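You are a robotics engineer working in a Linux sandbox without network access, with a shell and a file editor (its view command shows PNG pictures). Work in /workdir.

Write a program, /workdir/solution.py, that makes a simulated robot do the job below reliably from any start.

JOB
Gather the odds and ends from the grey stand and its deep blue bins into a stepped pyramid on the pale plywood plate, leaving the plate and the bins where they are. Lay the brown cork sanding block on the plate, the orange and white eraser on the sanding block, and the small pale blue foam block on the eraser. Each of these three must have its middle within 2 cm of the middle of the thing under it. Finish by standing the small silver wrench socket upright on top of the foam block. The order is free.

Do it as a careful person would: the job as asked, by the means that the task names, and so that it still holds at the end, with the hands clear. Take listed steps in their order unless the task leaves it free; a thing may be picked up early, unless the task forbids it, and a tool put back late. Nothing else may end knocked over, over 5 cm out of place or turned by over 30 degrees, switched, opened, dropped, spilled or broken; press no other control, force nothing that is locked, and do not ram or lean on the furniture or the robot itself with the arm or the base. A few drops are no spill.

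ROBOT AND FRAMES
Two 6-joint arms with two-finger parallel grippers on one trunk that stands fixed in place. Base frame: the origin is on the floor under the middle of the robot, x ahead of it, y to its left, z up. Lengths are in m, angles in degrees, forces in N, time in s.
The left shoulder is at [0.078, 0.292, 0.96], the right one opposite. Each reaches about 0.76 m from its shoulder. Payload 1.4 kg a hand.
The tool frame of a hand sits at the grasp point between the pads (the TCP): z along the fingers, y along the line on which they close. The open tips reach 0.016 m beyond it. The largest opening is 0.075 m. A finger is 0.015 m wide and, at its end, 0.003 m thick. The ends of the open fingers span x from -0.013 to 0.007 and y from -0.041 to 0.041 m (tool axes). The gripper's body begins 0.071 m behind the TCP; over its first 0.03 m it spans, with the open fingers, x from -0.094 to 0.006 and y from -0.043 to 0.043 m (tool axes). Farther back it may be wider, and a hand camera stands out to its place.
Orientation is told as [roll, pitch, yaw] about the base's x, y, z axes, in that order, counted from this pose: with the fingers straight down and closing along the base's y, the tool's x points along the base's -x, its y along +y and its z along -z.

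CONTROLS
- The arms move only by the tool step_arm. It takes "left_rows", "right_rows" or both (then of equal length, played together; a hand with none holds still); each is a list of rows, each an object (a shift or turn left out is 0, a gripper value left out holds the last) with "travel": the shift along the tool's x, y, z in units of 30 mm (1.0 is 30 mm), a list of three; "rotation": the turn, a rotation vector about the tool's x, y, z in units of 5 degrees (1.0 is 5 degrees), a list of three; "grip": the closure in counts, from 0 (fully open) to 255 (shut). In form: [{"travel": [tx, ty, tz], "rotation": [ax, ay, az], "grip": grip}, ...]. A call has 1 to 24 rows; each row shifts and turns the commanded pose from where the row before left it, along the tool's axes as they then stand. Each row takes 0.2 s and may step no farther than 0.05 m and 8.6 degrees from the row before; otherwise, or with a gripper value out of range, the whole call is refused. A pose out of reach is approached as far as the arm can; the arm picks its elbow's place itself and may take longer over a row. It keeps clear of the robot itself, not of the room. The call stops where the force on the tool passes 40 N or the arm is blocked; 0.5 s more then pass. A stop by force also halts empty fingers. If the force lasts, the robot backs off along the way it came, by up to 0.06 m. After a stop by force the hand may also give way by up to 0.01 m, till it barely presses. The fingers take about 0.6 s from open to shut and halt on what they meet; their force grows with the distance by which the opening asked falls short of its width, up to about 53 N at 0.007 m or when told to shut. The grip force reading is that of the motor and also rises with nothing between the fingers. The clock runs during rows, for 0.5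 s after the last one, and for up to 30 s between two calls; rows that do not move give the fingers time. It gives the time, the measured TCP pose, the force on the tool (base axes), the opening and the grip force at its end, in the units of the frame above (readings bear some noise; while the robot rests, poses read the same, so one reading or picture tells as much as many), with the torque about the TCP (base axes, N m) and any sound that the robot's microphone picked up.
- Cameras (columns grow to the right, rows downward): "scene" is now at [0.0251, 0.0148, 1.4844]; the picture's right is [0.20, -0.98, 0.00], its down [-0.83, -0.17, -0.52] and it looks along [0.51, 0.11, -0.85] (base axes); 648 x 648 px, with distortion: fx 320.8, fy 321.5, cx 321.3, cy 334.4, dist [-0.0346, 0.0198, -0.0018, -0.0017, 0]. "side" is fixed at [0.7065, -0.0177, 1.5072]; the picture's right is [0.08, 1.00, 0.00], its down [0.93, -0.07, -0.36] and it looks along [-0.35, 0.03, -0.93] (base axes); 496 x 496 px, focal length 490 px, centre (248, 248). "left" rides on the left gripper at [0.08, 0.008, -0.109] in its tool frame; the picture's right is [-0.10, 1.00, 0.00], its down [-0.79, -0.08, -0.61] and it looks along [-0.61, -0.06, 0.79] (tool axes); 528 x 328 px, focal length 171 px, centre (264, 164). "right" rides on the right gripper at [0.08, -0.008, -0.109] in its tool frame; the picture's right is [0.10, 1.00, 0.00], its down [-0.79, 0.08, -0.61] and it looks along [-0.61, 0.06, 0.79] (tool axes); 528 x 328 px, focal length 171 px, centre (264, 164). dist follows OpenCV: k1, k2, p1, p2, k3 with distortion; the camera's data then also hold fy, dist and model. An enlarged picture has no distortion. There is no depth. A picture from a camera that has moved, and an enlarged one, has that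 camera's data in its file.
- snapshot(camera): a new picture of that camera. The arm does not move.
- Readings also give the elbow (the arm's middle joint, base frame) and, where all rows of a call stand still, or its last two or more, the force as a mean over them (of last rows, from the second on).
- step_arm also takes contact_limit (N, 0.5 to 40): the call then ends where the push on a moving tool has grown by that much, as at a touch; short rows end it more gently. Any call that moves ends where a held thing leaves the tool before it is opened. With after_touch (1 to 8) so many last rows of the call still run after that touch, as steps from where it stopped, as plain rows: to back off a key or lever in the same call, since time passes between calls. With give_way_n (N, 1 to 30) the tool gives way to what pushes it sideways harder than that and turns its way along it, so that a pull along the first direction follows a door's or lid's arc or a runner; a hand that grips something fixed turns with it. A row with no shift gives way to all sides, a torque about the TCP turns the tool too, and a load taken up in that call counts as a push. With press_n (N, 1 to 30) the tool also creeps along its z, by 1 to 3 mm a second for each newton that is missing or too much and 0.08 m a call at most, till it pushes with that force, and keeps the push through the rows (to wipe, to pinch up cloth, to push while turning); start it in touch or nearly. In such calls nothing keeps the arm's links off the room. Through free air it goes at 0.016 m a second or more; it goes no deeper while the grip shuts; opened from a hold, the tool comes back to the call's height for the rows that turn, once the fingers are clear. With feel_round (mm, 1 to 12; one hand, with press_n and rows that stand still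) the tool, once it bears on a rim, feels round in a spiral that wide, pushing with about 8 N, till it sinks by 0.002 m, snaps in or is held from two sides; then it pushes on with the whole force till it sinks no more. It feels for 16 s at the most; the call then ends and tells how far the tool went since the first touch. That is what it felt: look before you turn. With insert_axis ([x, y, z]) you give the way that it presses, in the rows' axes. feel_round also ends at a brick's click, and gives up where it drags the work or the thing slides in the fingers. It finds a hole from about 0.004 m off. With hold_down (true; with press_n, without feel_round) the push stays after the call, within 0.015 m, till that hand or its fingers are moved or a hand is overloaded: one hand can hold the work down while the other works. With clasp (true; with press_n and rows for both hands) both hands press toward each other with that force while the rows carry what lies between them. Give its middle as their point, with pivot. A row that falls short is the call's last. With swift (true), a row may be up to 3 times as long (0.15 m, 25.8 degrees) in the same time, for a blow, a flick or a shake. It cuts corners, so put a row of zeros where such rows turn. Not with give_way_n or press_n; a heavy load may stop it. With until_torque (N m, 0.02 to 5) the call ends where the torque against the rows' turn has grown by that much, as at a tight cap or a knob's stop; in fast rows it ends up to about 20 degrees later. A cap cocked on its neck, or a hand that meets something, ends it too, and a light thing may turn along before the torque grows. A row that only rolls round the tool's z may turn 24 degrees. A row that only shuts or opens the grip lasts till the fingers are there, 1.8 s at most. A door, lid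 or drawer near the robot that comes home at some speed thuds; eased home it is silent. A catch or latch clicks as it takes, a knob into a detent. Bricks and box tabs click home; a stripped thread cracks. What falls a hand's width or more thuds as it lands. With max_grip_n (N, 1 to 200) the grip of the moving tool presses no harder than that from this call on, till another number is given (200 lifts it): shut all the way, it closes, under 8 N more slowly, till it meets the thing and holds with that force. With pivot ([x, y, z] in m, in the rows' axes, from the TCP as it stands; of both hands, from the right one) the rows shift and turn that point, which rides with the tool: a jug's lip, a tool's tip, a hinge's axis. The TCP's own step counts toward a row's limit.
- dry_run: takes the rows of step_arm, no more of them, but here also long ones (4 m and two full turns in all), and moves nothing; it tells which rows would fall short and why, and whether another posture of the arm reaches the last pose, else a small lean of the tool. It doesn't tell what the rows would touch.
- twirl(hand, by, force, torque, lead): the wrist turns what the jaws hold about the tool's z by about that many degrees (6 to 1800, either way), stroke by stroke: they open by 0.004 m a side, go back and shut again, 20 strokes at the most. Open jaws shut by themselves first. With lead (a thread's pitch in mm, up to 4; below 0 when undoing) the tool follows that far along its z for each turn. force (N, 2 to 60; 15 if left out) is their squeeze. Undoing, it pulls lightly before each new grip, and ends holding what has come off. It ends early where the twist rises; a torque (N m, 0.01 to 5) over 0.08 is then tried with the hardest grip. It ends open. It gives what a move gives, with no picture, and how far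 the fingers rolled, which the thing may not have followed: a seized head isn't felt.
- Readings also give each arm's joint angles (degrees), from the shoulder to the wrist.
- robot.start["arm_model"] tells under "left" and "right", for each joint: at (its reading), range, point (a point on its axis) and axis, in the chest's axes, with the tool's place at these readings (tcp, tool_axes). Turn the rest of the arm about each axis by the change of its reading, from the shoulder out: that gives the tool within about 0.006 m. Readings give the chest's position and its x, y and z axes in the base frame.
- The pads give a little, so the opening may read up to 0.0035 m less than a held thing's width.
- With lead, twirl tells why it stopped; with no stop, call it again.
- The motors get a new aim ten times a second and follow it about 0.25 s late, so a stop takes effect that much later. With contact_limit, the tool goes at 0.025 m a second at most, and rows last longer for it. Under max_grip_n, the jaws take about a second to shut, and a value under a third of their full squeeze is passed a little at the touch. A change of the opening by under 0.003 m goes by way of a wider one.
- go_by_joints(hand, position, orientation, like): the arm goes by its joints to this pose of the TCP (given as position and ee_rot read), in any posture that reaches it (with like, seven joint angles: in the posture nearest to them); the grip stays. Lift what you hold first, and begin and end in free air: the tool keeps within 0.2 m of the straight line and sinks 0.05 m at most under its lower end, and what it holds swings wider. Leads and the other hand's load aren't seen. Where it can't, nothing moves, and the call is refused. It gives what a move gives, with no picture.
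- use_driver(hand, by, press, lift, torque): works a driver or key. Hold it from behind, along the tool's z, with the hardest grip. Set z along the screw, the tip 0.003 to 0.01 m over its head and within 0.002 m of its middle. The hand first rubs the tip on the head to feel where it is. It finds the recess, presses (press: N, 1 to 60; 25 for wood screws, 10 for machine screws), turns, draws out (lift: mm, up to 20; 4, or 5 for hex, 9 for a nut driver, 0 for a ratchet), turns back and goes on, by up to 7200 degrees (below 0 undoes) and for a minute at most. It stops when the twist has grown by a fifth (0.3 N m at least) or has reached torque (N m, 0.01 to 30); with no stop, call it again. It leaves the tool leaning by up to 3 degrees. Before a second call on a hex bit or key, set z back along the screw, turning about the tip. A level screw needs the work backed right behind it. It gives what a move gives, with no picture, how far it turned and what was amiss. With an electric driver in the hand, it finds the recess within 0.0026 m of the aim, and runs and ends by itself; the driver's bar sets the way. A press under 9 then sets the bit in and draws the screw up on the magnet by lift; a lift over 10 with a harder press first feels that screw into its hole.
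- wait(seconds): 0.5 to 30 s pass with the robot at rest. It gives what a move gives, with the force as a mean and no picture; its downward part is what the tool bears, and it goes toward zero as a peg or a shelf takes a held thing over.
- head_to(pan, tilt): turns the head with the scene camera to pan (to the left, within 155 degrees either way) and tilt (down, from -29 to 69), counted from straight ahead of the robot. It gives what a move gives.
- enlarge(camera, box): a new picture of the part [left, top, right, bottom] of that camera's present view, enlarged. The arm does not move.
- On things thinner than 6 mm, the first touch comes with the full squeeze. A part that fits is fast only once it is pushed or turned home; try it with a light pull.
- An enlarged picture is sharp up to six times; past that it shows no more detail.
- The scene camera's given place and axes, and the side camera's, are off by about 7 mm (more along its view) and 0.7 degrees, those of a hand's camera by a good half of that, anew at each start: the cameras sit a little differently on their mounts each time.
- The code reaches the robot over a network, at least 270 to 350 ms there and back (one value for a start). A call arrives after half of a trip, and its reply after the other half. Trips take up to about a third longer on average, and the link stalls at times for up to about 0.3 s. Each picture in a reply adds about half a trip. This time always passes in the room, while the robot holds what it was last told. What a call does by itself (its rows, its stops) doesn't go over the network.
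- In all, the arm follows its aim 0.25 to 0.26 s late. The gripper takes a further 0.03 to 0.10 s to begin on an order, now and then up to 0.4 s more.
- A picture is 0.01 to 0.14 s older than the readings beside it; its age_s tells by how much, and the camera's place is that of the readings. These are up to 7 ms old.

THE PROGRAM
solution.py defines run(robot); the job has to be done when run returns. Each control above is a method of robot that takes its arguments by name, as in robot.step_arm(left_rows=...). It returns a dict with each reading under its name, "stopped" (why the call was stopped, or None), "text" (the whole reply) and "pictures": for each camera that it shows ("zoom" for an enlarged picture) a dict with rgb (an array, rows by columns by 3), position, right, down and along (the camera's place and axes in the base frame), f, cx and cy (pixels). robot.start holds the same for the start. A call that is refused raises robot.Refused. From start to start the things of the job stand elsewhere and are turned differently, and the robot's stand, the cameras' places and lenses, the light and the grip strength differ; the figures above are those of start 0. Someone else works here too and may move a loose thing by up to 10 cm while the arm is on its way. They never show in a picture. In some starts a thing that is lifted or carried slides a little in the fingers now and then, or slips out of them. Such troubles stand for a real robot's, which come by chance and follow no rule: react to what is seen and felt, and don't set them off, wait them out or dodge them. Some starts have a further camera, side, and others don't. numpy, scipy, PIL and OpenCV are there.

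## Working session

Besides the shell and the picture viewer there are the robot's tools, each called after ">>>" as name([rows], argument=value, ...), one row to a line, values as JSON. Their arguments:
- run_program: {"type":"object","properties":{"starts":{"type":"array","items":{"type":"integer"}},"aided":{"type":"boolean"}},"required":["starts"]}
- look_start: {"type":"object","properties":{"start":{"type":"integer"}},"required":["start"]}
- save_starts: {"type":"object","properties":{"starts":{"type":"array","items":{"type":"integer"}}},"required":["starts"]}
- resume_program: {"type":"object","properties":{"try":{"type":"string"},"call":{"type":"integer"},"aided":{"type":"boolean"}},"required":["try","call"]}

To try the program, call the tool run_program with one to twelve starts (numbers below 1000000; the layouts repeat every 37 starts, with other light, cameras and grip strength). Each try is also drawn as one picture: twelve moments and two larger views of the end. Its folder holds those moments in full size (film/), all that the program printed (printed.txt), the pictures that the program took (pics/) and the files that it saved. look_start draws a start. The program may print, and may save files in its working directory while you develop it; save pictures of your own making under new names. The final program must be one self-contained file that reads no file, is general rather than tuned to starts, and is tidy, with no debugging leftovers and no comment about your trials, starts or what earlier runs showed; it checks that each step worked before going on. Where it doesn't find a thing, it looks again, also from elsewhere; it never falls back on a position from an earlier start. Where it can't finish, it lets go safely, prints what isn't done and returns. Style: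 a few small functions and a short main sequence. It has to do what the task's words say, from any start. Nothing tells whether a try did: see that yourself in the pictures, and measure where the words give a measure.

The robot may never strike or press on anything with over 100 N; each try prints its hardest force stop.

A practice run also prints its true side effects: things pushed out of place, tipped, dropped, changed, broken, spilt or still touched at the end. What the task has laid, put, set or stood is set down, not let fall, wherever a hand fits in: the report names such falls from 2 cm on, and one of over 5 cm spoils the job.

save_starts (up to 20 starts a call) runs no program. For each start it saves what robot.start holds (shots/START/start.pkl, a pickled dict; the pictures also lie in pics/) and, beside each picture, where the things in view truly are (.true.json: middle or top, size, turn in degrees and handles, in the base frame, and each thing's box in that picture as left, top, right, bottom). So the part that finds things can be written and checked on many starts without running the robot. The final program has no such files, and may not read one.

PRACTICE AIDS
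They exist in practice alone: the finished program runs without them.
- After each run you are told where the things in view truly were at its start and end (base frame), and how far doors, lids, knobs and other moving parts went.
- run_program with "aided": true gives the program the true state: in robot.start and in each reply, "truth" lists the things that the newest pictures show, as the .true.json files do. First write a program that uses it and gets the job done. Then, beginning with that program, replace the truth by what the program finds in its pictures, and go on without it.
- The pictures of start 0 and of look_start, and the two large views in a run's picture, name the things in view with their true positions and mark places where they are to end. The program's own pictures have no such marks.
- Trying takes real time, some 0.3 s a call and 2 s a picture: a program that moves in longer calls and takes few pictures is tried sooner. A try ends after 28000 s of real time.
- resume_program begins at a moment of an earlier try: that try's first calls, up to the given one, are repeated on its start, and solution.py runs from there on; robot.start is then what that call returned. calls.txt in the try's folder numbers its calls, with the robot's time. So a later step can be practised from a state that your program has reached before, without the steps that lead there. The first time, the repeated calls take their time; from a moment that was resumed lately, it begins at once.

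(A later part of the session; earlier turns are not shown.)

```bash
cd /workdir && cat src/a_base.py src/b_view.py
```

```text
"""Stack cork block, eraser, foam block and wrench socket on the plywood plate.

The head camera surveys the stand. The hand cameras then guide every grip and every
set-down, and the same pictures calibrate the arms, whose readings are off by degrees.
"""
import contextlib
import functools
import itertools
from collections import namedtuple

import cv2
import numpy as np
from scipy.spatial.transform import Rotation

UP = np.array([0.0, 0.0, 1.0])
STAND_TOP = 0.600
WORK_AREA = np.array([(0.20, -0.58), (0.82, 0.48)])
STACK = ["plate", "block", "eraser", "foam", "socket"]
SIZES = {"plate": (0.160, 0.090, 0.012), "block": (0.110, 0.062, 0.030),
         "eraser": (0.062, 0.022, 0.012), "foam": (0.035, 0.025, 0.022),
         "socket": (0.0185, 0.0185, 0.028), "bin": (0.235, 0.150, 0.125), "stand": (0.60, 0.64, 0.0)}
ROUNDING = {"plate": 0.0, "block": 0.003, "eraser": 0.001, "foam": 0.0005, "bin": 0.002}
BIN_FLOOR, BIN_WALL = 0.004, 0.003
# Boxes as (low corner, high corner). A bin's back wall has a ledge; its low front wall is at +x.
BIN_WALLS = [((-0.1175, -0.075, -0.0625), (0.1175, -0.072, 0.0625)),
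             ((-0.1175, 0.072, -0.0625), (0.1175, 0.075, 0.0625)),
             ((-0.1175, -0.075, -0.0625), (-0.1145, 0.075, 0.0625)),
             ((-0.1175, -0.075, 0.045), (-0.109, 0.075, 0.0625)),
             ((0.1135, -0.075, -0.0625), (0.1175, 0.075, 0.0))]
TRAY = ((0.172, -0.161, 0.0), (0.28, 0.083, 0.075))  # from the foot of the far bin, turned by 11 degrees
BENCH = ((0.19, -0.025, 0.0), (1.0, 0.5, 0.14))  # this and the next two from the middle of the stand
RACK = ((-0.8, 0.335, -0.6), (0.3, 1.0, 0.33))
WALL = ((-1.0, -1.5, -0.6), (1.0, -0.57, 1.5))
TRUNK = ((-0.5, -0.5, 0.0), (0.166, 0.5, 1.0))  # this and the next in the base frame
BELOW = ((-1.0, -1.5, 0.0), (1.5, 1.5, STAND_TOP))

WIDEST = 0.075
FINGERS_DOWN = np.diag([-1.0, 1.0, -1.0])
# Sections of a finger in the tool frame: z, least x, greatest x, thickness.
FINGER = np.array([(0.016, -0.010, 0.005, 0.0043), (-0.008, -0.028, 0.005, 0.0081),
                   (-0.02, -0.037, 0.005, 0.0123), (-0.04, -0.058, 0.006, 0.0197),
                   (-0.06, -0.094, 0.007, 0.026), (-0.075, -0.094, 0.007, 0.026)])


class Trouble(Exception):
    """A step did not work out."""


# ---------------------------------------------------------------- geometry

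def turn(vector):
    return Rotation.from_rotvec(vector).as_matrix()


def turn_vector(matrix):
    return Rotation.from_matrix(matrix).as_rotvec()


def about(axis, degrees):
    """Rotation, or rotations, about the x (0), y (1) or z (2) axis."""
    angle, i, j = np.radians(degrees), (axis + 1) % 3, (axis + 2) % 3
    matrix = np.zeros(np.shape(angle) + (3, 3))
    matrix[..., axis, axis] = 1.0
    matrix[..., i, i] = matrix[..., j, j] = np.cos(angle)
    matrix[..., j, i], matrix[..., i, j] = np.sin(angle), -np.sin(angle)
    return matrix


def length(v):
    return np.linalg.norm(v, axis=-1)


def unit(v):
    return v / np.maximum(length(v), 1e-12)[..., None]


def ramp(value, zero, one):
    return np.clip((value - zero) / (one - zero), 0.0, 1.0)


def grid(*axes):
    return np.stack(np.meshgrid(*axes, indexing="ij"), -1).reshape(-1, len(axes)).astype(float)


def pose_of(position=(0, 0, 0), axes=np.eye(3)):
    """The 4 x 4 matrix, or matrices, of a pose."""
    position, axes = np.asarray(position, float), np.asarray(axes, float)
    pose = np.zeros(np.broadcast_shapes(position.shape[:-1], axes.shape[:-2]) + (4, 4))
    pose[..., :3, :3], pose[..., :3, 3], pose[..., 3, 3] = axes, position, 1.0
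    return pose


def apply(pose, points):
    return np.asarray(points) @ np.swapaxes(pose[..., :3, :3], -1, -2) + pose[..., None, :3, 3]


def nudged(pose, twist):
    """The pose shifted by twist[:3] and turned about its own origin by twist[3:]."""
    return pose_of(pose[..., :3, 3] + twist[..., :3], turn(twist[..., 3:]) @ pose[..., :3, :3])


def raised(pose, height, slant=0.0):
    """The pose lifted; past the first 25 mm it also drifts sideways by `slant` times the height."""
    return pose_of(pose[..., :3, 3] + height * UP + np.maximum(height - 0.025, 0) * slant, pose[..., :3, :3])


def twist_between(a, b):
    rotation = b[..., :3, :3] @ np.swapaxes(a[..., :3, :3], -1, -2)
    return np.concatenate([b[..., :3, 3] - a[..., :3, 3], turn_vector(rotation)], -1)


def straight(a, b, count=20):
    return nudged(a, np.linspace(0, 1, count)[:, None] * twist_between(a, b))


def lever(arm):
    """Turns a twist about one point into the same motion told about a point `arm` away."""
    matrix = np.eye(6)
    matrix[:3, 3:] = np.cross(np.eye(3), arm).T
    return matrix


def spread(shift, height, tilt, yaw):
    """Covariance of a twist from standard deviations in metres and degrees."""
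    return np.diag(np.r_[shift, shift, height, np.radians([tilt, tilt, yaw])] ** 2)


def placed(pose, spans, grow=0.0):
    """Boxes, each (pose, half size), from their low and high corners in a frame."""
    return [(pose @ pose_of(np.add(low, high) / 2), np.subtract(high, low) / 2 + grow) for low, high in spans]


def hidden_by(boxes, eye, points):
    """Which points lie behind or inside one of the boxes."""
    hidden = np.zeros(len(points), bool)
    for pose, half in boxes:
        start = (eye - pose[:3, 3]) @ pose[:3, :3]
        way = (points - eye) @ pose[:3, :3] + 1e-12
        a, b = (-half - start) / way, (half - start) / way
        enter, leave = np.minimum(a, b).max(1), np.maximum(a, b).min(1)
        hidden |= (enter < leave) & (enter < 1) & (leave > 0)
    return hidden


def distance_to(boxes, points):
    """Distance of each point from the nearest box; negative inside."""
    least = np.ones(points.shape[:-1], np.float32)
    low, high = points.reshape(-1, 3).min(0), points.reshape(-1, 3).max(0)
    for pose, half in boxes:
        reach = np.abs(pose[:3, :3]) @ half + 0.04
        if np.all(pose[:3, 3] + reach > low) and np.all(pose[:3, 3] - reach < high):
            x, y, z = (np.abs(points @ np.float32(axis) - float(pose[:3, 3] @ axis)) - float(size)
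                       for axis, size in zip(pose[:3, :3].T, half))
            outside = np.sqrt(np.maximum(x, 0) ** 2 + np.maximum(y, 0) ** 2 + np.maximum(z, 0) ** 2)
            least = np.minimum(least, outside + np.minimum(np.maximum(np.maximum(x, y), z), 0))
    return least


# ---------------------------------------------------------------- shapes

class Thing:
    """A box of known size. The pose is that of its middle."""

    def __init__(self, kind, pose):
        self.kind, self.pose = kind, pose
        self.half = np.array(SIZES[kind]) / 2
        self.merit = 0.0  # how well it matched the picture in which it was found

    def correct(self, twist):
        self.pose = nudged(self.pose, twist)

    @property
    def colour(self):
        return self.kind

    @property
    def middle(self):
        return self.pose[:3, 3]

    @property
    def top(self):
        return self.middle[2] + self.extent(UP)

    @property
    def foot(self):
        return self.middle[2] - self.extent(UP)

    def extent(self, way):
        """How far it reaches from its middle in a direction."""
        return np.abs(way @ self.pose[:3, :3]) @ self.half

    def covers(self, points, margin=0.0):
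        """Whether it is over or under the points."""
        offset = (points - self.middle) * (1, 1, 0)
        return np.all(np.abs(offset @ self.pose[:3, :3]) < self.half + margin, -1)

    def boxes(self, grow=0.0):
        return [(self.pose, self.half + grow)]

    def outline(self, eye, pose):
        """Short pieces (n x 2 x 3) of the edges seen from eye and, on the silhouette, the way out."""
        pieces, outward = [], []
        for a, b, out in self.edges((eye - pose[:3, 3]) @ pose[:3, :3]):
            cuts = np.linspace(a, b, int(np.clip(length(b - a) / 0.012, 1, 6)) + 1)
            pieces += list(zip(cuts, cuts[1:]))
            outward += [out] * (len(cuts) - 1)
        return apply(pose, np.reshape(pieces, (-1, 2, 3))), np.reshape(outward, (-1, 3)) @ pose[:3, :3].T

    def edges(self, eye):
        radius = ROUNDING[self.kind]
        for along, signs in itertools.product(range(3), grid((-1, 1), (-1, 1))):
            normals = np.eye(3)[[(along + 1) % 3, (along + 2) % 3]] * signs[:, None]
            corner, way = normals.sum(0), np.eye(3)[along]
            middle = corner * (self.half - radius)
            facing = normals @ (eye - middle) > 0
            if facing.any() and not (facing.all() and self.kind == "block"):
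                out = corner if facing.all() else np.cross(way, eye - middle)
                middle = middle + radius * unit(out) * np.sign(out @ corner)
                reach = way * (self.half - radius - 0.001)
                yield middle - reach, middle + reach, corner * (not facing.all())

    def marks(self, eye, pose, gap):
        """Points that should show its own colour from eye, and points that should not."""
        pieces, outward = self.outline(eye, pose)
        outer = outward.any(1)
        a, b = pieces[outer, 0], pieces[outer, 1]
        out = unit(np.cross(b - a, eye - a))
        out *= np.sign((outward[outer] * out).sum(1, keepdims=True))
        depth = min(0.012, 0.7 * np.median(self.half))
        return [np.vstack([a + part * (b - a) + side * (gap + away * depth) * out
                           for part, away in ((0.2, 0.0), (0.8, 0.35), (0.5, 1.0))]) for side in (-1, 1)]

    def neutral_marks(self):
        """Points in its own frame that must look white or grey."""
        return np.zeros((0, 3))


class Eraser(Thing):
    """White at its +x end, with an orange sleeve round the rest."""

    def edges(self, eye):
        yield from super().edges(eye)
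        for face, across in (np.eye(3)[[1, 2]], np.eye(3)[[2, 1]]):
            if abs(eye @ face) - self.half @ face > 0.2 * length(eye):
                middle = self.half * (np.sign(eye @ face) * face + (0.29, 0, 0))
                yield middle - 0.7 * self.half * across, middle + 0.7 * self.half * across, np.zeros(3)

    def marks(self, eye, pose, gap):
        inside, outside = super().marks(eye, pose, gap)
        along = (inside - pose[:3, 3]) @ pose[:3, 0] / self.half[0]
        return inside[along < 0.2], np.vstack([outside, inside[along > 0.5]])

    def neutral_marks(self):
        return self.half * grid((0.6, 0.8), (-0.4, 0, 0.4), [0])


class Bin(Thing):
    """An open box with a low front wall."""

    def boxes(self, grow=0.0):
        return placed(self.pose, BIN_WALLS, grow)

    def edges(self, eye):
        for a, b, out in super().edges(np.r_[eye[:2], max(eye[2], self.half[2] + 0.001)]):
            low_rim = min(a[2], b[2]) > 0 and min(a[0], b[0]) > 0
            yield (a * (1, 1, 0), b * (1, 1, 0), out) if low_rim else (a, b, out)


class Stand(Thing):
    """The stand's top, known by its far right corner. Its boxes are the bench and the tray at its far side."""

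    def __init__(self, bins):
        near, far = sorted((other.middle for other in bins), key=length)
        axes = about(2, np.degrees(np.arctan2(*(far - near)[1::-1])))
        super().__init__("stand", pose_of(axes @ (far @ axes[:, 0] + 0.025, 0.11, STAND_TOP), axes))
        self.far_bin = pose_of(np.r_[far[:2], STAND_TOP], about(2, 11) @ axes)

    def boxes(self, grow=0.0):
        return placed(self.pose, [BENCH], grow) + placed(self.far_bin, [TRAY], grow)

    def edges(self, eye):
        corner = self.half * (1, -1, 0)
        yield corner, corner - (0.35, 0, 0), np.array([0, -1, 0])
        yield corner, corner + (0, 0.17, 0), np.array([1, 0, 0])


class Tube(Thing):
    """The socket: a cylinder along z. Upright it shows a dark hole, on its side only glints."""

    @property
    def colour(self):
        return "hole" if abs(self.pose[2, 2]) > 0.6 else "glint"

    def extent(self, way):
        local = np.abs(way @ self.pose[:3, :3])
        return self.half[0] * np.hypot(local[0], local[1]) + self.half[2] * local[2]

    def edges(self, eye):
        radius, end = self.half[0], UP * self.half[2] * np.sign(eye[2])
        ring = about(2, np.degrees(np.arctan2(eye[1], eye[0])) + np.arange(-90, 271, 30))[:, :, 0]
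        end_in_view = abs(eye[2]) - self.half[2] > 0.2 * length(eye)
        for k, (a, b) in enumerate(zip(0.93 * radius * ring, 0.93 * radius * ring[1:])):
            if k < 6:
                yield a - end, b - end, a - end
            if k < 6 or end_in_view:
                yield a + end, b + end, (a + end) * (k >= 6 or not end_in_view)
            if end_in_view:
                yield 0.82 * a + end, 0.82 * b + end, 0 * a
        for side in ring[[0, 6]] * radius:
            yield side - 0.9 * end, side + 0.9 * end, side

    def neutral_marks(self):
        return grid([0], [0], (-0.008, -0.003, 0.003, 0.008))

    def marks(self, eye, pose, gap):
        if self.colour == "glint":
            return super().marks(eye, pose, 0.003)[0], super().marks(eye, pose, 0.012)[1]
        end = UP * self.half[2] * np.sign((eye - pose[:3, 3]) @ pose[:3, 2])
        ring = about(2, np.arange(0, 360, 20))[:, :, 0]
        return [apply(pose, np.vstack([radius * ring for radius in radii]) + end)
                for radii in ((0.002, 0.005), (0.0085, 0.012))]


class Fingers(Thing):
    """Both fingers as the hand's own camera sees them."""

    def __init__(self, opening, pose):
        self.kind, self.pose, self.half = "fingers", pose, np.full(3, 0.004)
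        z, back, front, thickness = FINGER.T
        sections = [np.c_[x, opening / 2 + y, z] for x in (back, front) for y in (0 * z + 0.001, thickness)]
        self.corners = np.array([np.multiply(sections, (1, side, 1)) for side in (1, -1)])

    def edges(self, eye):
        for (inner, _, tip, outer), out in zip(self.corners, np.array([(0, 1, 0), (0, -1, 0)])):
            yield tip[0] - 0.001 * out, outer[0] - 0.001 * out, UP
            yield from ((a, b, -out) for a, b in zip(inner, inner[1:3]))
            yield from ((a, b, out) for a, b in zip(outer, outer[1:4]))


def make_thing(kind, pose):
    return {"bin": Bin, "eraser": Eraser, "socket": Tube}.get(kind, Thing)(kind, pose)


# ---------------------------------------------------------------- pictures

Fit = namedtuple("Fit", "twist information contrast strength")
NO_FIT = Fit(np.zeros(6), np.zeros((6, 6)), 0.0, 0.0)
SURE_EDGES = {"hole": 0.48, "eraser": 0.56, "foam": 0.56}  # edge strength that chance does not reach
BIN_SHADE = np.float32([(0.0, 0.0), (-0.06, 0.17)])  # shift of red and blue in plain light and deep in a bin


def sample(image, pixels):
    """Bilinear samples of an image; NaN outside it."""
    flat = np.asarray(pixels, np.float32).reshape(-1, 2)
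    padded = np.vstack([flat, np.zeros((-len(flat) % 512 + 512, 2), np.float32)]).reshape(-1, 512, 2)
    values = cv2.remap(image, padded, None, cv2.INTER_LINEAR, borderValue=(np.nan,) * 4)
    return values.reshape((-1,) + image.shape[2:])[:len(flat)].reshape(np.shape(pixels)[:-1] + image.shape[2:])


def mean_of_known(values, axis, least):
    """Mean that skips NaN; NaN itself where fewer than `least` values are known."""
    known = np.isfinite(values).sum(axis)
    return np.where(known >= least, np.nansum(values, axis) / np.maximum(known, 1), np.nan)


def busyness(image, weight, scale):
    """0 where the image is smooth or has straight edges only, about 1 where weighty edges run all ways."""
    slopes = np.array(np.gradient(image[..., 0]))
    down, right = slopes / (np.hypot(*slopes) + 0.04) * cv2.erode(np.nan_to_num(weight[..., 0]), np.ones((5, 5)))
    a, b, c = (cv2.GaussianBlur(part, (0, 0), 0.004 * scale) for part in (down ** 2, down * right, right ** 2))
    return 3 * np.sqrt(np.maximum((a + c) / 2 - np.hypot((a - c) / 2, b), 0))[..., None]


def camera_pose(picture):
    left, _, right = np.linalg.svd(np.array([picture["right"], picture["down"], picture["along"]]).T)
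    return pose_of(picture["position"], left @ right)


class View:
    """One picture with the best known pose of its camera (x right, y down, z ahead)."""

    def __init__(self, picture, pose):
        self.pose, self.focal = pose, picture["f"]
        self.centre = np.array([picture["cx"], picture["cy"]]) - 0.5
        self.rgb = np.array(picture["rgb"], np.float32)
        self.masked = np.zeros(self.rgb.shape[:2], np.uint8)
        self.shades, self.logs, self.maps = None, None, {}
        self.usual_scale = 0.9 * self.focal / max(self.eye[2] - STAND_TOP, 0.1)

    @property
    def eye(self):
        return self.pose[:3, 3]

    def pixels(self, points):
        local = (points - self.eye) @ self.pose[:3, :3]
        return local[..., :2] / np.maximum(local[..., 2:], 1e-4) * self.focal + self.centre

    def scale(self, point):
        """Pixels per metre at a point."""
        return self.focal / max((point - self.eye) @ self.pose[:3, 2], 0.02)

    def mask(self, points):
        """Ignore the part of the picture that these points enclose."""
        hull = cv2.convexHull(np.int32(np.clip(self.pixels(points), -4000, 4000).round()))
        cv2.fillConvexPoly(self.masked, hull, 1)
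        cv2.polylines(self.masked, [hull], True, 1, 5)
        for image in (self.shades, self.logs):
            image[self.masked > 0] = np.nan
        self.maps = {}

    def balance(self, spot, white):
        """Takes out the colour cast, judged by the grey stand near a spot. Gives that cast."""
        near = np.linspace(-0.16, 0.16, 40)
        colours = sample(cv2.blur(self.rgb, (3, 3)), self.pixels(grid(spot[0] + near, spot[1] + near, [STAND_TOP])))
        colours = colours[np.nan_to_num(colours[:, 1]) > 90]
        tints = colours / colours[:, 1:2]
        for window in (0.3 if white is None else 0.14, 0.14, 0.08, 0.05):
            alike = tints[np.abs(tints / (np.ones(3) if white is None else white) - 1).max(1) < window]
            if len(alike) > 150:
                white = np.median(alike, 0)
        rgb = self.rgb / np.float32(1.0 if white is None else white)
        grey = rgb.mean(2, keepdims=True)
        self.shades = cv2.GaussianBlur(np.dstack([grey, 2 * (rgb - grey)]), (0, 0), 0.6)
        self.logs = np.log(cv2.GaussianBlur(rgb, (0, 0), 1.0) + 1)
        return white

    def likeness(self, kind):
        """For each pixel and each kind of light, how much its colour is that of this kind of thing."""
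        if kind not in self.maps:
            light, shades = self.logs[..., 1:2], BIN_SHADE[:2 if kind in ("block", "foam", "white") else 1]
            red, blue = self.logs[..., :1] - light - shades[:, 0], self.logs[..., 2:] - light - shades[:, 1]
            self.maps[kind] = np.float32({
                "plate": lambda: ramp(blue, -0.08, -0.16) * ramp(red, 0.21, 0.15),
                "block": lambda: ramp(blue, -0.18, -0.3) * ramp(red, 0.13, 0.2),
                "eraser": lambda: ramp(red, 0.26, 0.38) * ramp(blue, 0.15, -0.05),
                "foam": lambda: ramp(red, -0.03, -0.07) * ramp(blue, 0.26, 0.14) * ramp(blue, -0.12, -0.04),
                "bin": lambda: ramp(blue - red, 0.08, 0.2) * ramp(blue + 2 * red, 0.5, 0.3),
                "stand": lambda: light - 2 * np.hypot(red, blue),
                "fingers": lambda: -light - 2 * np.hypot(red, blue),
                "white": lambda: ramp(np.hypot(red, blue), 0.3, 0.18),
                "hole": lambda: -light - 2 * np.maximum(blue - red, 0) + (light - 5) * ramp(red - blue, 0.3, 0.5),
                "glint": lambda: busyness(light, self.likeness("white"), self.usual_scale),
            }[kind]())
        return self.maps[kind]

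    def contrast(self, kind, inside, outside):
        """How much more the inside pixels look like this kind than the outside ones, row by row."""
        a, b = (mean_of_known(sample(self.likeness(kind), pixels), -2, max(6, 0.25 * pixels.shape[-2]))
                for pixels in (inside, outside))
        return np.nan_to_num(a - b).max(-1)


def best_twist(score, start, doubt, prior, weight, count):
    """Random search round `start` for the twist with the best score that the prior allows."""
    chance, shape, inverse = np.random.default_rng(0), np.linalg.cholesky(doubt).T, np.linalg.inv(prior)
    for size in (1.0, 0.6, 0.35, 0.2):
        tries = start + size * np.vstack([np.zeros(6), chance.normal(size=(count, 6)) @ shape])
        scores = score(tries)
        index = np.argmax(scores - weight * ((tries @ inverse) * tries).sum(1))
        start = tries[index]
    return start, scores[index]


def in_view(view, points, boxes):
    return np.isfinite(sample(view.shades, view.pixels(points))[:, 0]) & ~hidden_by(boxes, view.eye, points)


def marks_in_view(view, thing, pose, boxes):
    marks = thing.marks(view.eye, pose, 1.5 / view.scale(thing.middle))
    return [points[in_view(view, points, boxes)] for points in marks]


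def colour_fit(view, thing, boxes, prior):
    """Moves the thing until it covers its own colour in the picture. Gives (twist, contrast)."""
    scale, marks = view.scale(thing.middle), marks_in_view(view, thing, thing.pose, boxes)
    if min(map(len, marks)) < 8:
        return np.zeros(6), 0.0
    across = np.hstack([view.pose[:3, :2].T, np.zeros((2, 3))])
    reach = 3 * np.sqrt(np.linalg.eigvalsh(across @ prior @ across.T).max()) + 0.002
    shifts = grid(*[np.linspace(-reach, reach, 2 * int(np.clip(reach / 0.002, 2, 22)) + 1)] * 2)
    contrast = view.contrast(thing.colour, *(view.pixels(points) + scale * shifts[:, None] for points in marks))
    shift = shifts[np.argmax(contrast - 0.08 * (length(shifts) / reach) ** 2)]
    start = prior @ across.T @ np.linalg.solve(across @ prior @ across.T + 1e-7 * np.eye(2), shift)
    doubt = np.linalg.inv(np.linalg.inv(prior) + across.T @ across / min(0.006, 0.3 * np.median(thing.half)) ** 2)

    def score(twists):
        moves = nudged(pose_of(thing.middle), twists)
        return view.contrast(thing.colour, *(view.pixels(apply(moves, points - thing.middle)) for points in marks))

    return best_twist(score, start, doubt, prior, 0.004, 200)


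def edge_profiles(view, thing, pose, boxes, offsets):
    """Edge strength across each visible piece of the outline, and how a twist moves each piece."""
    pieces, _ = thing.outline(view.eye, pose)
    middles, ends = pieces.mean(1), view.pixels(pieces)
    way = ends[:, 1] - ends[:, 0]
    across = unit(way)[:, ::-1] * (1, -1)
    marks = ends[:, None, 0] + np.linspace(0.08, 0.92, 7)[:, None] * way[:, None]
    steps = np.r_[offsets[0] - np.array([1.0, 0.5]), offsets, offsets[-1] + np.array([0.5, 1.0])]
    shades = mean_of_known(sample(view.shades, marks[:, None] + steps[:, None, None] * across[:, None, None]), 2, 4)
    step = length(shades[:, 4:] - shades[:, :-4]) / (np.nan_to_num(shades[..., 0]).max(1)[:, None] + 25)
    seen = np.isfinite(step[:, np.abs(offsets) <= 1]).all(1) & (length(way) > 1.5)
    seen &= ((middles - view.eye) @ view.pose[:3, 2] > 0.02) & ~hidden_by(boxes, view.eye, middles)
    shift = np.stack([((view.pixels(middles + 1e-5 * e) - view.pixels(middles)) * across).sum(1) * 1e5
                      for e in np.eye(3)], 1)
    step = np.nan_to_num(step[seen])
    return step / (step + 0.15), np.hstack([shift, np.cross(middles - pose[:3, 3], shift)])[seen]


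def nearest_peaks(profiles, offsets, expected):
    """Place and height of the strongest peak of each profile near where it is expected."""
    before, here, after = profiles[:, :-2], profiles[:, 1:-1], profiles[:, 2:]
    is_peak = (here >= before) & (here > after) & (before > 0) & (after > 0)
    nearness = np.exp(-0.5 * ((offsets[1:-1] - expected[:, None]) / 1.5) ** 2)
    at = np.arange(len(profiles)), np.argmax(here * is_peak * nearness, 1)
    part = 0.5 * (after[at] - before[at]) / np.maximum(2 * here[at] - before[at] - after[at], 1e-6)
    return offsets[1:-1][at[1]] + 0.5 * np.clip(part, -0.5, 0.5), here[at] * is_peak[at]


def edge_step(profiles, motion, offsets, twist, prior, blur):
    """One round of laying the outline on the edges. Gives (twist, information, edge strength)."""
    inverse, rows = np.linalg.inv(prior), np.arange(len(profiles))

    def score(twists):
        cells = np.round(2 * ((twists - twist) @ motion.T - offsets[0])).astype(int)
        return np.pad(profiles, ((0, 0), (1, 1)))[rows, np.clip(cells + 1, 0, len(offsets) + 1)].sum(1)

    doubt = np.linalg.inv(inverse + 4 * motion.T @ motion / (len(motion) * offsets[-1] ** 2))
    change = best_twist(score, twist, doubt, prior, 0.12, 400)[0] - twist
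    peaks, heights = nearest_peaks(profiles, offsets, motion @ change)
    for _ in range(4):
        weights = ramp(heights, 0.15, 0.5) / blur ** 2 / (1 + ((peaks - motion @ change) / (1.5 * blur)) ** 2)
        information = motion.T @ (motion * weights[:, None])
        change = np.linalg.solve(inverse + information, motion.T @ (weights * peaks) - inverse @ twist)
    return twist + change, information / 2, np.mean(heights * (np.abs(peaks - motion @ change) < 2 * blur))


def edge_fit(view, thing, boxes, prior, twist, contrast):
    scale = view.scale(thing.middle)
    blur = np.hypot(0.45, scale * (0.002 if thing.kind == "bin" else 0.0006))
    for width in (2.0 + 0.002 * scale, 1.5 + 0.0007 * scale):
        offsets = np.arange(-np.ceil(2 * width), np.ceil(2 * width) + 1) / 2
        profiles, motion = edge_profiles(view, thing, nudged(thing.pose, twist), boxes, offsets)
        if len(profiles) < 3:
            return NO_FIT
        twist, information, strength = edge_step(profiles, motion, offsets, twist, prior, blur)
    return Fit(twist, information, contrast, strength)


def fit(view, thing, boxes, prior):
    """Finds the twist, of covariance `prior`, that lays the thing on its image; boxes may hide it."""
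    twist, contrast = colour_fit(view, thing, boxes, prior)
    found = edge_fit(view, thing, boxes, prior, twist, contrast) if contrast > 0.2 else NO_FIT
    if contrast < 0.5 and thing.colour in SURE_EDGES:
        # Deep in a bin or close under the hand the colours fade, and only sharp edges tell.
        by_edges = edge_fit(view, thing, boxes, prior, np.zeros(6), 0.55)
        found = by_edges if by_edges.strength > max(SURE_EDGES[thing.colour], found.strength - 0.05) else found
    elif contrast > 0.2 and found.strength < 0.68:
        # A side in deep shade misleads the colour fit.
        by_edges = edge_fit(view, thing, boxes, prior, np.zeros(6), contrast)
        marks = marks_in_view(view, thing, nudged(thing.pose, by_edges.twist), boxes)
        if by_edges.strength > found.strength + 0.04 and view.contrast(thing.colour, *map(view.pixels, marks)) > 0.6 * contrast:
            found = by_edges
    neutral = apply(nudged(thing.pose, found.twist), thing.neutral_marks())
    neutral = view.pixels(neutral[in_view(view, neutral, boxes)])
    if len(neutral) > 2 and np.nan_to_num(sample(view.likeness("white"), neutral)).mean(0).max() < 0.3:
        return NO_FIT
    return found
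```

```bash
cd /workdir && cat src/c_arm.py
```

```text
# ---------------------------------------------------------------- arms and cameras

class Linkage:
    """Kinematics of one arm in degrees: a yaw, three pitches, a yaw and a roll."""
    AXES = (2, 1, 1, 1, 2, 0)
    LEAST_BEND = 7.0

    def __init__(self, start, hand):
        model, joints = start["arm_model"][hand], [0, 1, 3, 4, 5, 6]
        points, axes, ranges, at = (np.array(model[key])[joints] for key in ("point", "axis", "range", "at"))
        chest = pose_of(start["chest position"], np.transpose(start["chest axes"]))
        points, axes = apply(chest, points), unit(axes @ chest[:3, :3].T)
        tool = chest @ pose_of(model["tcp"], np.transpose(model["tool_axes"]))
        wrist = points[4] + axes[4] * ((points[5] - points[4]) @ axes[4])
        self.base = np.r_[points[0, :2], points[1, 2]]
        self.links = np.r_[0, length(np.diff([self.base, *points[1:4], wrist], axis=0)), 0]
        self.to_tool = pose_of(axes=about(1, 90)) @ pose_of((tool[:3, 3] - wrist) @ tool[:3, :3])
        angles = self.angles(tool)
        signs = np.sign((self.motions(angles)[3:].T * axes).sum(1))
        self.limits = np.sort(angles[:, None] + signs[:, None] * (ranges - at[:, None]), 1)
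        self.limits[2, 0] = max(self.limits[2, 0], self.LEAST_BEND)

    def frames(self, angles):
        steps = [pose_of((link, 0, 0), about(axis, angles[..., k]))
                 for k, (link, axis) in enumerate(zip(self.links, self.AXES))]
        return list(itertools.accumulate([pose_of(self.base)] + steps, np.matmul))[1:]

    def pose(self, angles):
        return self.frames(angles)[-1] @ self.to_tool

    def motions(self, angles):
        """The tool's twist for one degree of each joint, as columns."""
        frames, tool = self.frames(angles), self.pose(angles)[:3, 3]
        axes = np.array([frame[:3, axis] for frame, axis in zip(frames, self.AXES)])
        return np.radians(np.hstack([np.cross(axes, [tool - frame[:3, 3] for frame in frames]), axes])).T

    def angles(self, pose):
        """Joint angles for tool poses; the elbow comes out straight where one is out of reach."""
        _, offset, upper, fore, short, _ = self.links
        wrist = pose @ np.linalg.inv(self.to_tool)
        x, y, z = (wrist[..., k, 3] - self.base[k] for k in range(3))
        yaw = np.arctan2(y, x)
        local = about(2, -np.degrees(yaw)) @ wrist[..., :3, :3]
        pitch = np.pi / 2 - np.arctan2(local[..., 0, 0], -local[..., 2, 0])
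        out, down = np.hypot(x, y) - offset - short * np.cos(pitch), -z - short * np.sin(pitch)
        bend = np.arccos(np.clip((out ** 2 + down ** 2 - upper ** 2 - fore ** 2) / (2 * upper * fore), -1, 1))
        shoulder = np.arctan2(down, out) - np.arctan2(fore * np.sin(bend), upper + fore * np.cos(bend))
        return np.degrees(np.stack([yaw, shoulder, bend, pitch - shoulder - bend,
                                    np.arcsin(np.clip(local[..., 1, 0], -1, 1)),
                                    np.arctan2(-local[..., 1, 2], local[..., 1, 1])], -1))

    def margin(self, angles):
        """Degrees to the nearest limit. The wrist must also stay ahead of the trunk or above it."""
        wrist = self.frames(angles)[3][..., :3, 3] - TRUNK[1]
        return np.minimum(300 * np.maximum(wrist[..., 0] - 0.049, wrist[..., 2]),
                          np.minimum(angles - self.limits[:, 0], self.limits[:, 1] - angles).min(-1))


class Unknown:
    """Six numbers that the pictures reveal bit by bit."""

    def __init__(self):
        self.value = np.zeros(6)

    def correct(self, change):
        self.value = self.value + change


class Belief:
    """Kalman filter over the things' poses and the robot's errors, six numbers to a part."""

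    def __init__(self):
        self.slots, self.covariance = {}, np.zeros((0, 0))

    def loosen(self, part, covariance, keep=1.0):
        """Adds doubt about a part, after keeping only so much of its former error."""
        if part not in self.slots:
            self.slots[part] = slice(len(self.covariance), len(self.covariance) + 6)
            self.covariance = np.pad(self.covariance, (0, 6))
        slot = self.slots[part]
        self.covariance[slot] *= keep
        self.covariance[:, slot] *= keep
        self.covariance[slot, slot] += covariance

    def matrix(self, links):
        matrix = np.zeros((6, len(self.covariance)))
        for part, link in links.items():
            matrix[:, self.slots[part]] = link
        return matrix

    def doubt(self, links):
        """Covariance of a twist that depends on the parts through the matrices in `links`."""
        return self.matrix(links) @ self.covariance @ self.matrix(links).T

    def update(self, links, prior, found):
        shared = self.covariance @ self.matrix(links).T
        change = shared @ np.linalg.solve(prior, found.twist)
        gain = found.information @ np.linalg.inv(np.eye(6) + prior @ found.information)
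        self.covariance = self.covariance - shared @ (gain + gain.T) @ shared.T / 2
        for part, slot in self.slots.items():
            part.correct(change[slot])


def enlarged(robot, camera, pose, points):
    """An enlarged picture of the part of a camera's view that holds these points."""
    picture = robot.start["pictures"][camera]
    pixels, (rows, columns) = View(picture, pose).pixels(points), picture["rgb"].shape[:2]
    half = int(np.clip(np.ptp(pixels, axis=0).max() / 2, rows / 12, rows // 2))
    x, y = np.clip((pixels.min(0) + pixels.max(0)) / 2, half, (columns - half, rows - half)).astype(int).tolist()
    return robot.enlarge(camera=camera, box=[x - half, y - half, x + half, y + half])["pictures"]["zoom"]


class Head:
    """The head camera."""

    def __init__(self, robot, belief):
        self.robot, self.error, self.white = robot, Unknown(), None
        belief.loosen(self.error, spread(0.007, 0.009, 0.6, 0.6))

    def camera(self):
        return nudged(camera_pose(self.robot.start["pictures"]["scene"]), self.error.value)

    def camera_errors(self):
        return {self.error: np.eye(6)}

    def close_up(self, points):
        view = View(enlarged(self.robot, "scene", self.camera(), points), self.camera())
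        self.white = view.balance(points.mean(0), self.white)
        return view


class Arm:
    """One arm: where it truly is, and how to get it to a true pose in spite of its friction."""
    FRICTION = np.array([0.23, 0.85, 0.4, 0.3, 0.27, 0.27])  # degrees that a joint stops short
    STRETCH = np.array([0, -0.5, 1, -0.5, 0, 0])  # a motion that a nearly straight arm reads poorly
    DRIFT = spread(0.0025, 0.0025, 0.5, 0.5)  # the part of its error that changes with posture

    def __init__(self, robot, hand, belief):
        self.robot, self.hand, self.belief = robot, hand, belief
        self.side = 1 if hand == "left" else -1
        self.linkage = Linkage(robot.start, hand)
        self.offsets, self.drift = Unknown(), Unknown()
        self.read(robot.start)
        self.aim = self.angles
        self.ways, self.friction, self.sag = np.zeros(6), self.FRICTION, np.zeros(6)
        self.held, self.shut, self.white, self.mount_known, self.snags = None, False, None, False, []
        picture = robot.start["pictures"][hand]
        self.mount = np.linalg.inv(self.linkage.pose(self.angles)) @ camera_pose(picture)
        self.view(picture, WORK_AREA.mean(0))
        self.forget_errors()

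    def forget_errors(self):
        """The joints' offsets tilt the hand by degrees but shift the fingertips only a little."""
        places = pose_of(grid((0.35, 0.55), [0.15 * self.side], [0.65]), FINGERS_DOWN)
        shifts = np.vstack([self.linkage.motions(angles)[:3] for angles in self.linkage.angles(places)])
        information = np.diag(np.array([1.0, 2.0, 3.0, 4.0, 2.0, 2.0]) ** -2) + shifts.T @ shifts / 0.009 ** 2
        for part, covariance in ((self.offsets, np.linalg.inv(information)), (self.drift, self.DRIFT)):
            part.value = np.zeros(6)
            self.belief.loosen(part, covariance, keep=0.0)

    def read(self, reply):
        axes = Rotation.from_euler("xyz", reply[self.hand + "_ee_rot"], degrees=True).as_matrix() @ FINGERS_DOWN
        self.angles = self.linkage.angles(pose_of(reply[self.hand + "_position"], axes))
        self.opening = reply[self.hand + "_grip_width"]

    def pose_at(self, angles):
        """The tool's true pose at these joint readings."""
        return nudged(self.linkage.pose(angles + self.offsets.value), self.drift.value)

    def angles_for(self, pose):
        return self.linkage.angles(nudged(pose, -self.drift.value)) - self.offsets.value

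    def margin(self, pose):
        """Degrees between the joints and their limits at true poses. Those of a nearly straight elbow count for less."""
        angles = self.angles_for(pose)
        spare = angles[..., 2] + min(self.offsets.value[2], 0) - Linkage.LEAST_BEND
        return np.minimum(self.linkage.margin(angles), np.minimum(spare, abs(spare) * (abs(spare) + 14) / 62))

    def pose(self):
        return self.pose_at(self.angles)

    def camera(self):
        return self.pose() @ self.mount

    def camera_errors(self):
        to_camera = lever(self.pose()[:3, :3] @ self.mount[:3, 3])
        return {self.offsets: to_camera @ self.linkage.motions(self.angles + self.offsets.value), self.drift: to_camera}

    def view(self, picture, spot):
        """The hand camera's picture in the tool frame. The open fingers tell how the camera sits."""
        view = View(picture, self.camera())
        self.white = view.balance(spot, self.white)
        view.pose, fingers = self.mount, Fingers(self.opening, pose_of())
        if not self.mount_known and self.opening > WIDEST - 0.002 and view.focal < 250:
            link = -lever(-view.eye)
            found = fit(view, fingers, [], link @ spread(0.0035, 0.0035, 0.4, 0.4) @ link.T)
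            self.mount_known = found.strength > 0.55
            if self.mount_known:
                view.pose = self.mount = nudged(self.mount, np.linalg.solve(link, found.twist))
        for finger in fingers.corners:
            view.mask(finger[:, :4].reshape(-1, 3))
            view.mask(finger[:, 3:].reshape(-1, 3))
        view.mask(grid((-0.094, 0.007), (-0.05, 0.05), (-0.058, -0.16)))
        return view

    def close_up(self, points):
        view = self.view(enlarged(self.robot, self.hand, self.camera(), points), points.mean(0))
        self.hide_load(view)
        return view

    def hide_load(self, view):
        """Masks the held thing in a view in the tool frame, and takes that view into the base frame."""
        if self.held:
            view.mask(apply(self.held.pose, grid(*[(-1, 1)] * 3) * self.held.half))
        view.pose = self.camera()

    def step(self, rows, **options):
        """Plays rows. Gives why the robot stopped early, if it did."""
        for first in range(0, len(rows), 24):
            before = self.angles
            reply = self.robot.step_arm(**{self.hand + "_rows": rows[first:first + 24]}, **options)
            self.read(reply)
            keep = np.exp(-np.abs(self.angles - before).max() / 50)
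            self.drift.value *= keep
            self.belief.loosen(self.drift, (1 - keep ** 2) * self.DRIFT, keep)
            if reply["stopped"] or "out of reach" in reply["text"]:
                self.aim = self.angles + self.sag
                return reply["stopped"] or "out of reach"
        return None

    def rows_along(self, aims, pace):
        """Rows through these joint angles at `pace` metres a row; slower with a stretched arm, which would swing."""
        poses = self.linkage.pose(aims)
        twists = twist_between(poses[:-1], poses[1:])
        bending = np.abs(np.diff(aims[:, 2])) * ramp(aims[1:, 2], 75, 40)
        effort = np.max([length(twists[:, :3]) / pace, length(twists[:, 3:]) / 0.125, bending / (100 * pace)], 0)
        effort = np.r_[0, effort.cumsum()]
        marks = np.linspace(0, effort[-1], int(effort[-1]) + 2)
        poses = self.linkage.pose(np.stack([np.interp(marks, effort, joint) for joint in aims.T], 1))
        return [{"travel": (step[:3, 3] / 0.03).tolist(), "rotation": np.degrees(turn_vector(step[:3, :3]) / 5).tolist()}
                for step in np.linalg.inv(poses[:-1]) @ poses[1:]]

    def follow(self, path, pace=0.03, free=True):
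        """Moves through joint readings. Each joint is led by its friction, learnt in free air."""
        aims = [self.aim]
        for before, angles in zip([self.angles, *path], path):
            self.ways = np.clip(self.ways + (angles - before) / 0.08, -1, 1)
            aims.append(np.clip(angles + self.ways * self.friction + self.sag, *(self.linkage.limits + (-3, 0)).T))
        self.aim = aims[-1]
        stopped = self.step(self.rows_along(np.array(aims), pace) + [{}])
        goal = self.pose_at(path[-1])
        if stopped or (free and length((goal - self.pose())[:3, 3]) > 0.03):
            if not self.has_lost_load():
                self.snags.append(goal)
            raise Trouble(f"the {self.hand} arm stopped: {stopped or 'held up'}")
        miss = path[-1] - self.angles
        miss -= ramp(self.angles[2], 35, 15) * miss[2] * self.STRETCH
        if free and np.abs(miss).max() < 2.5:
            self.sag = self.sag + 0.5 * miss
            self.friction = np.clip(self.friction + 0.2 * miss * self.ways, 0.3 * self.FRICTION, 1.6 * self.FRICTION)

    def move(self, goal, pace=0.015, free=True):
        """Straight to a true pose."""
        path = straight(self.pose(), goal)
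        if self.margin(path[-1]) < -2:
            raise Trouble(f"the {self.hand} arm cannot reach there")
        self.follow(self.angles_for(path[1:]), pace, free)

    def settle(self, goal, tolerance, free=True):
        """Corrects until the tool is within `tolerance` of the goal sideways, twice that in height."""
        for _ in range(4):
            if length((self.pose() - goal)[:3, 3] * (1, 1, 0.5)) < tolerance:
                break
            self.move(goal, free=free)

    def dread(self, poses):
        """Cost of poses that are like those which the hand has failed to get to."""
        cost = np.zeros(poses.shape[:-2])
        for snag in self.snags:
            apart = length((poses - snag)[..., :2, 3]) / 0.04, length(length((poses - snag)[..., :3, :3])) / 0.5
            cost += 2.5 * np.exp(-np.hypot(*apart) ** 2)
        return cost

    def has_lost_load(self):
        return self.held is not None and self.opening < self.held.half.min()

    def grip(self, opening, force=200):
        self.shut = opening == 0
        stopped = self.step([{"grip": round(255 * (1 - opening / WIDEST))}, {}], max_grip_n=force)
        if stopped:
            raise Trouble(f"the {self.hand} fingers stopped: {stopped}")
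```

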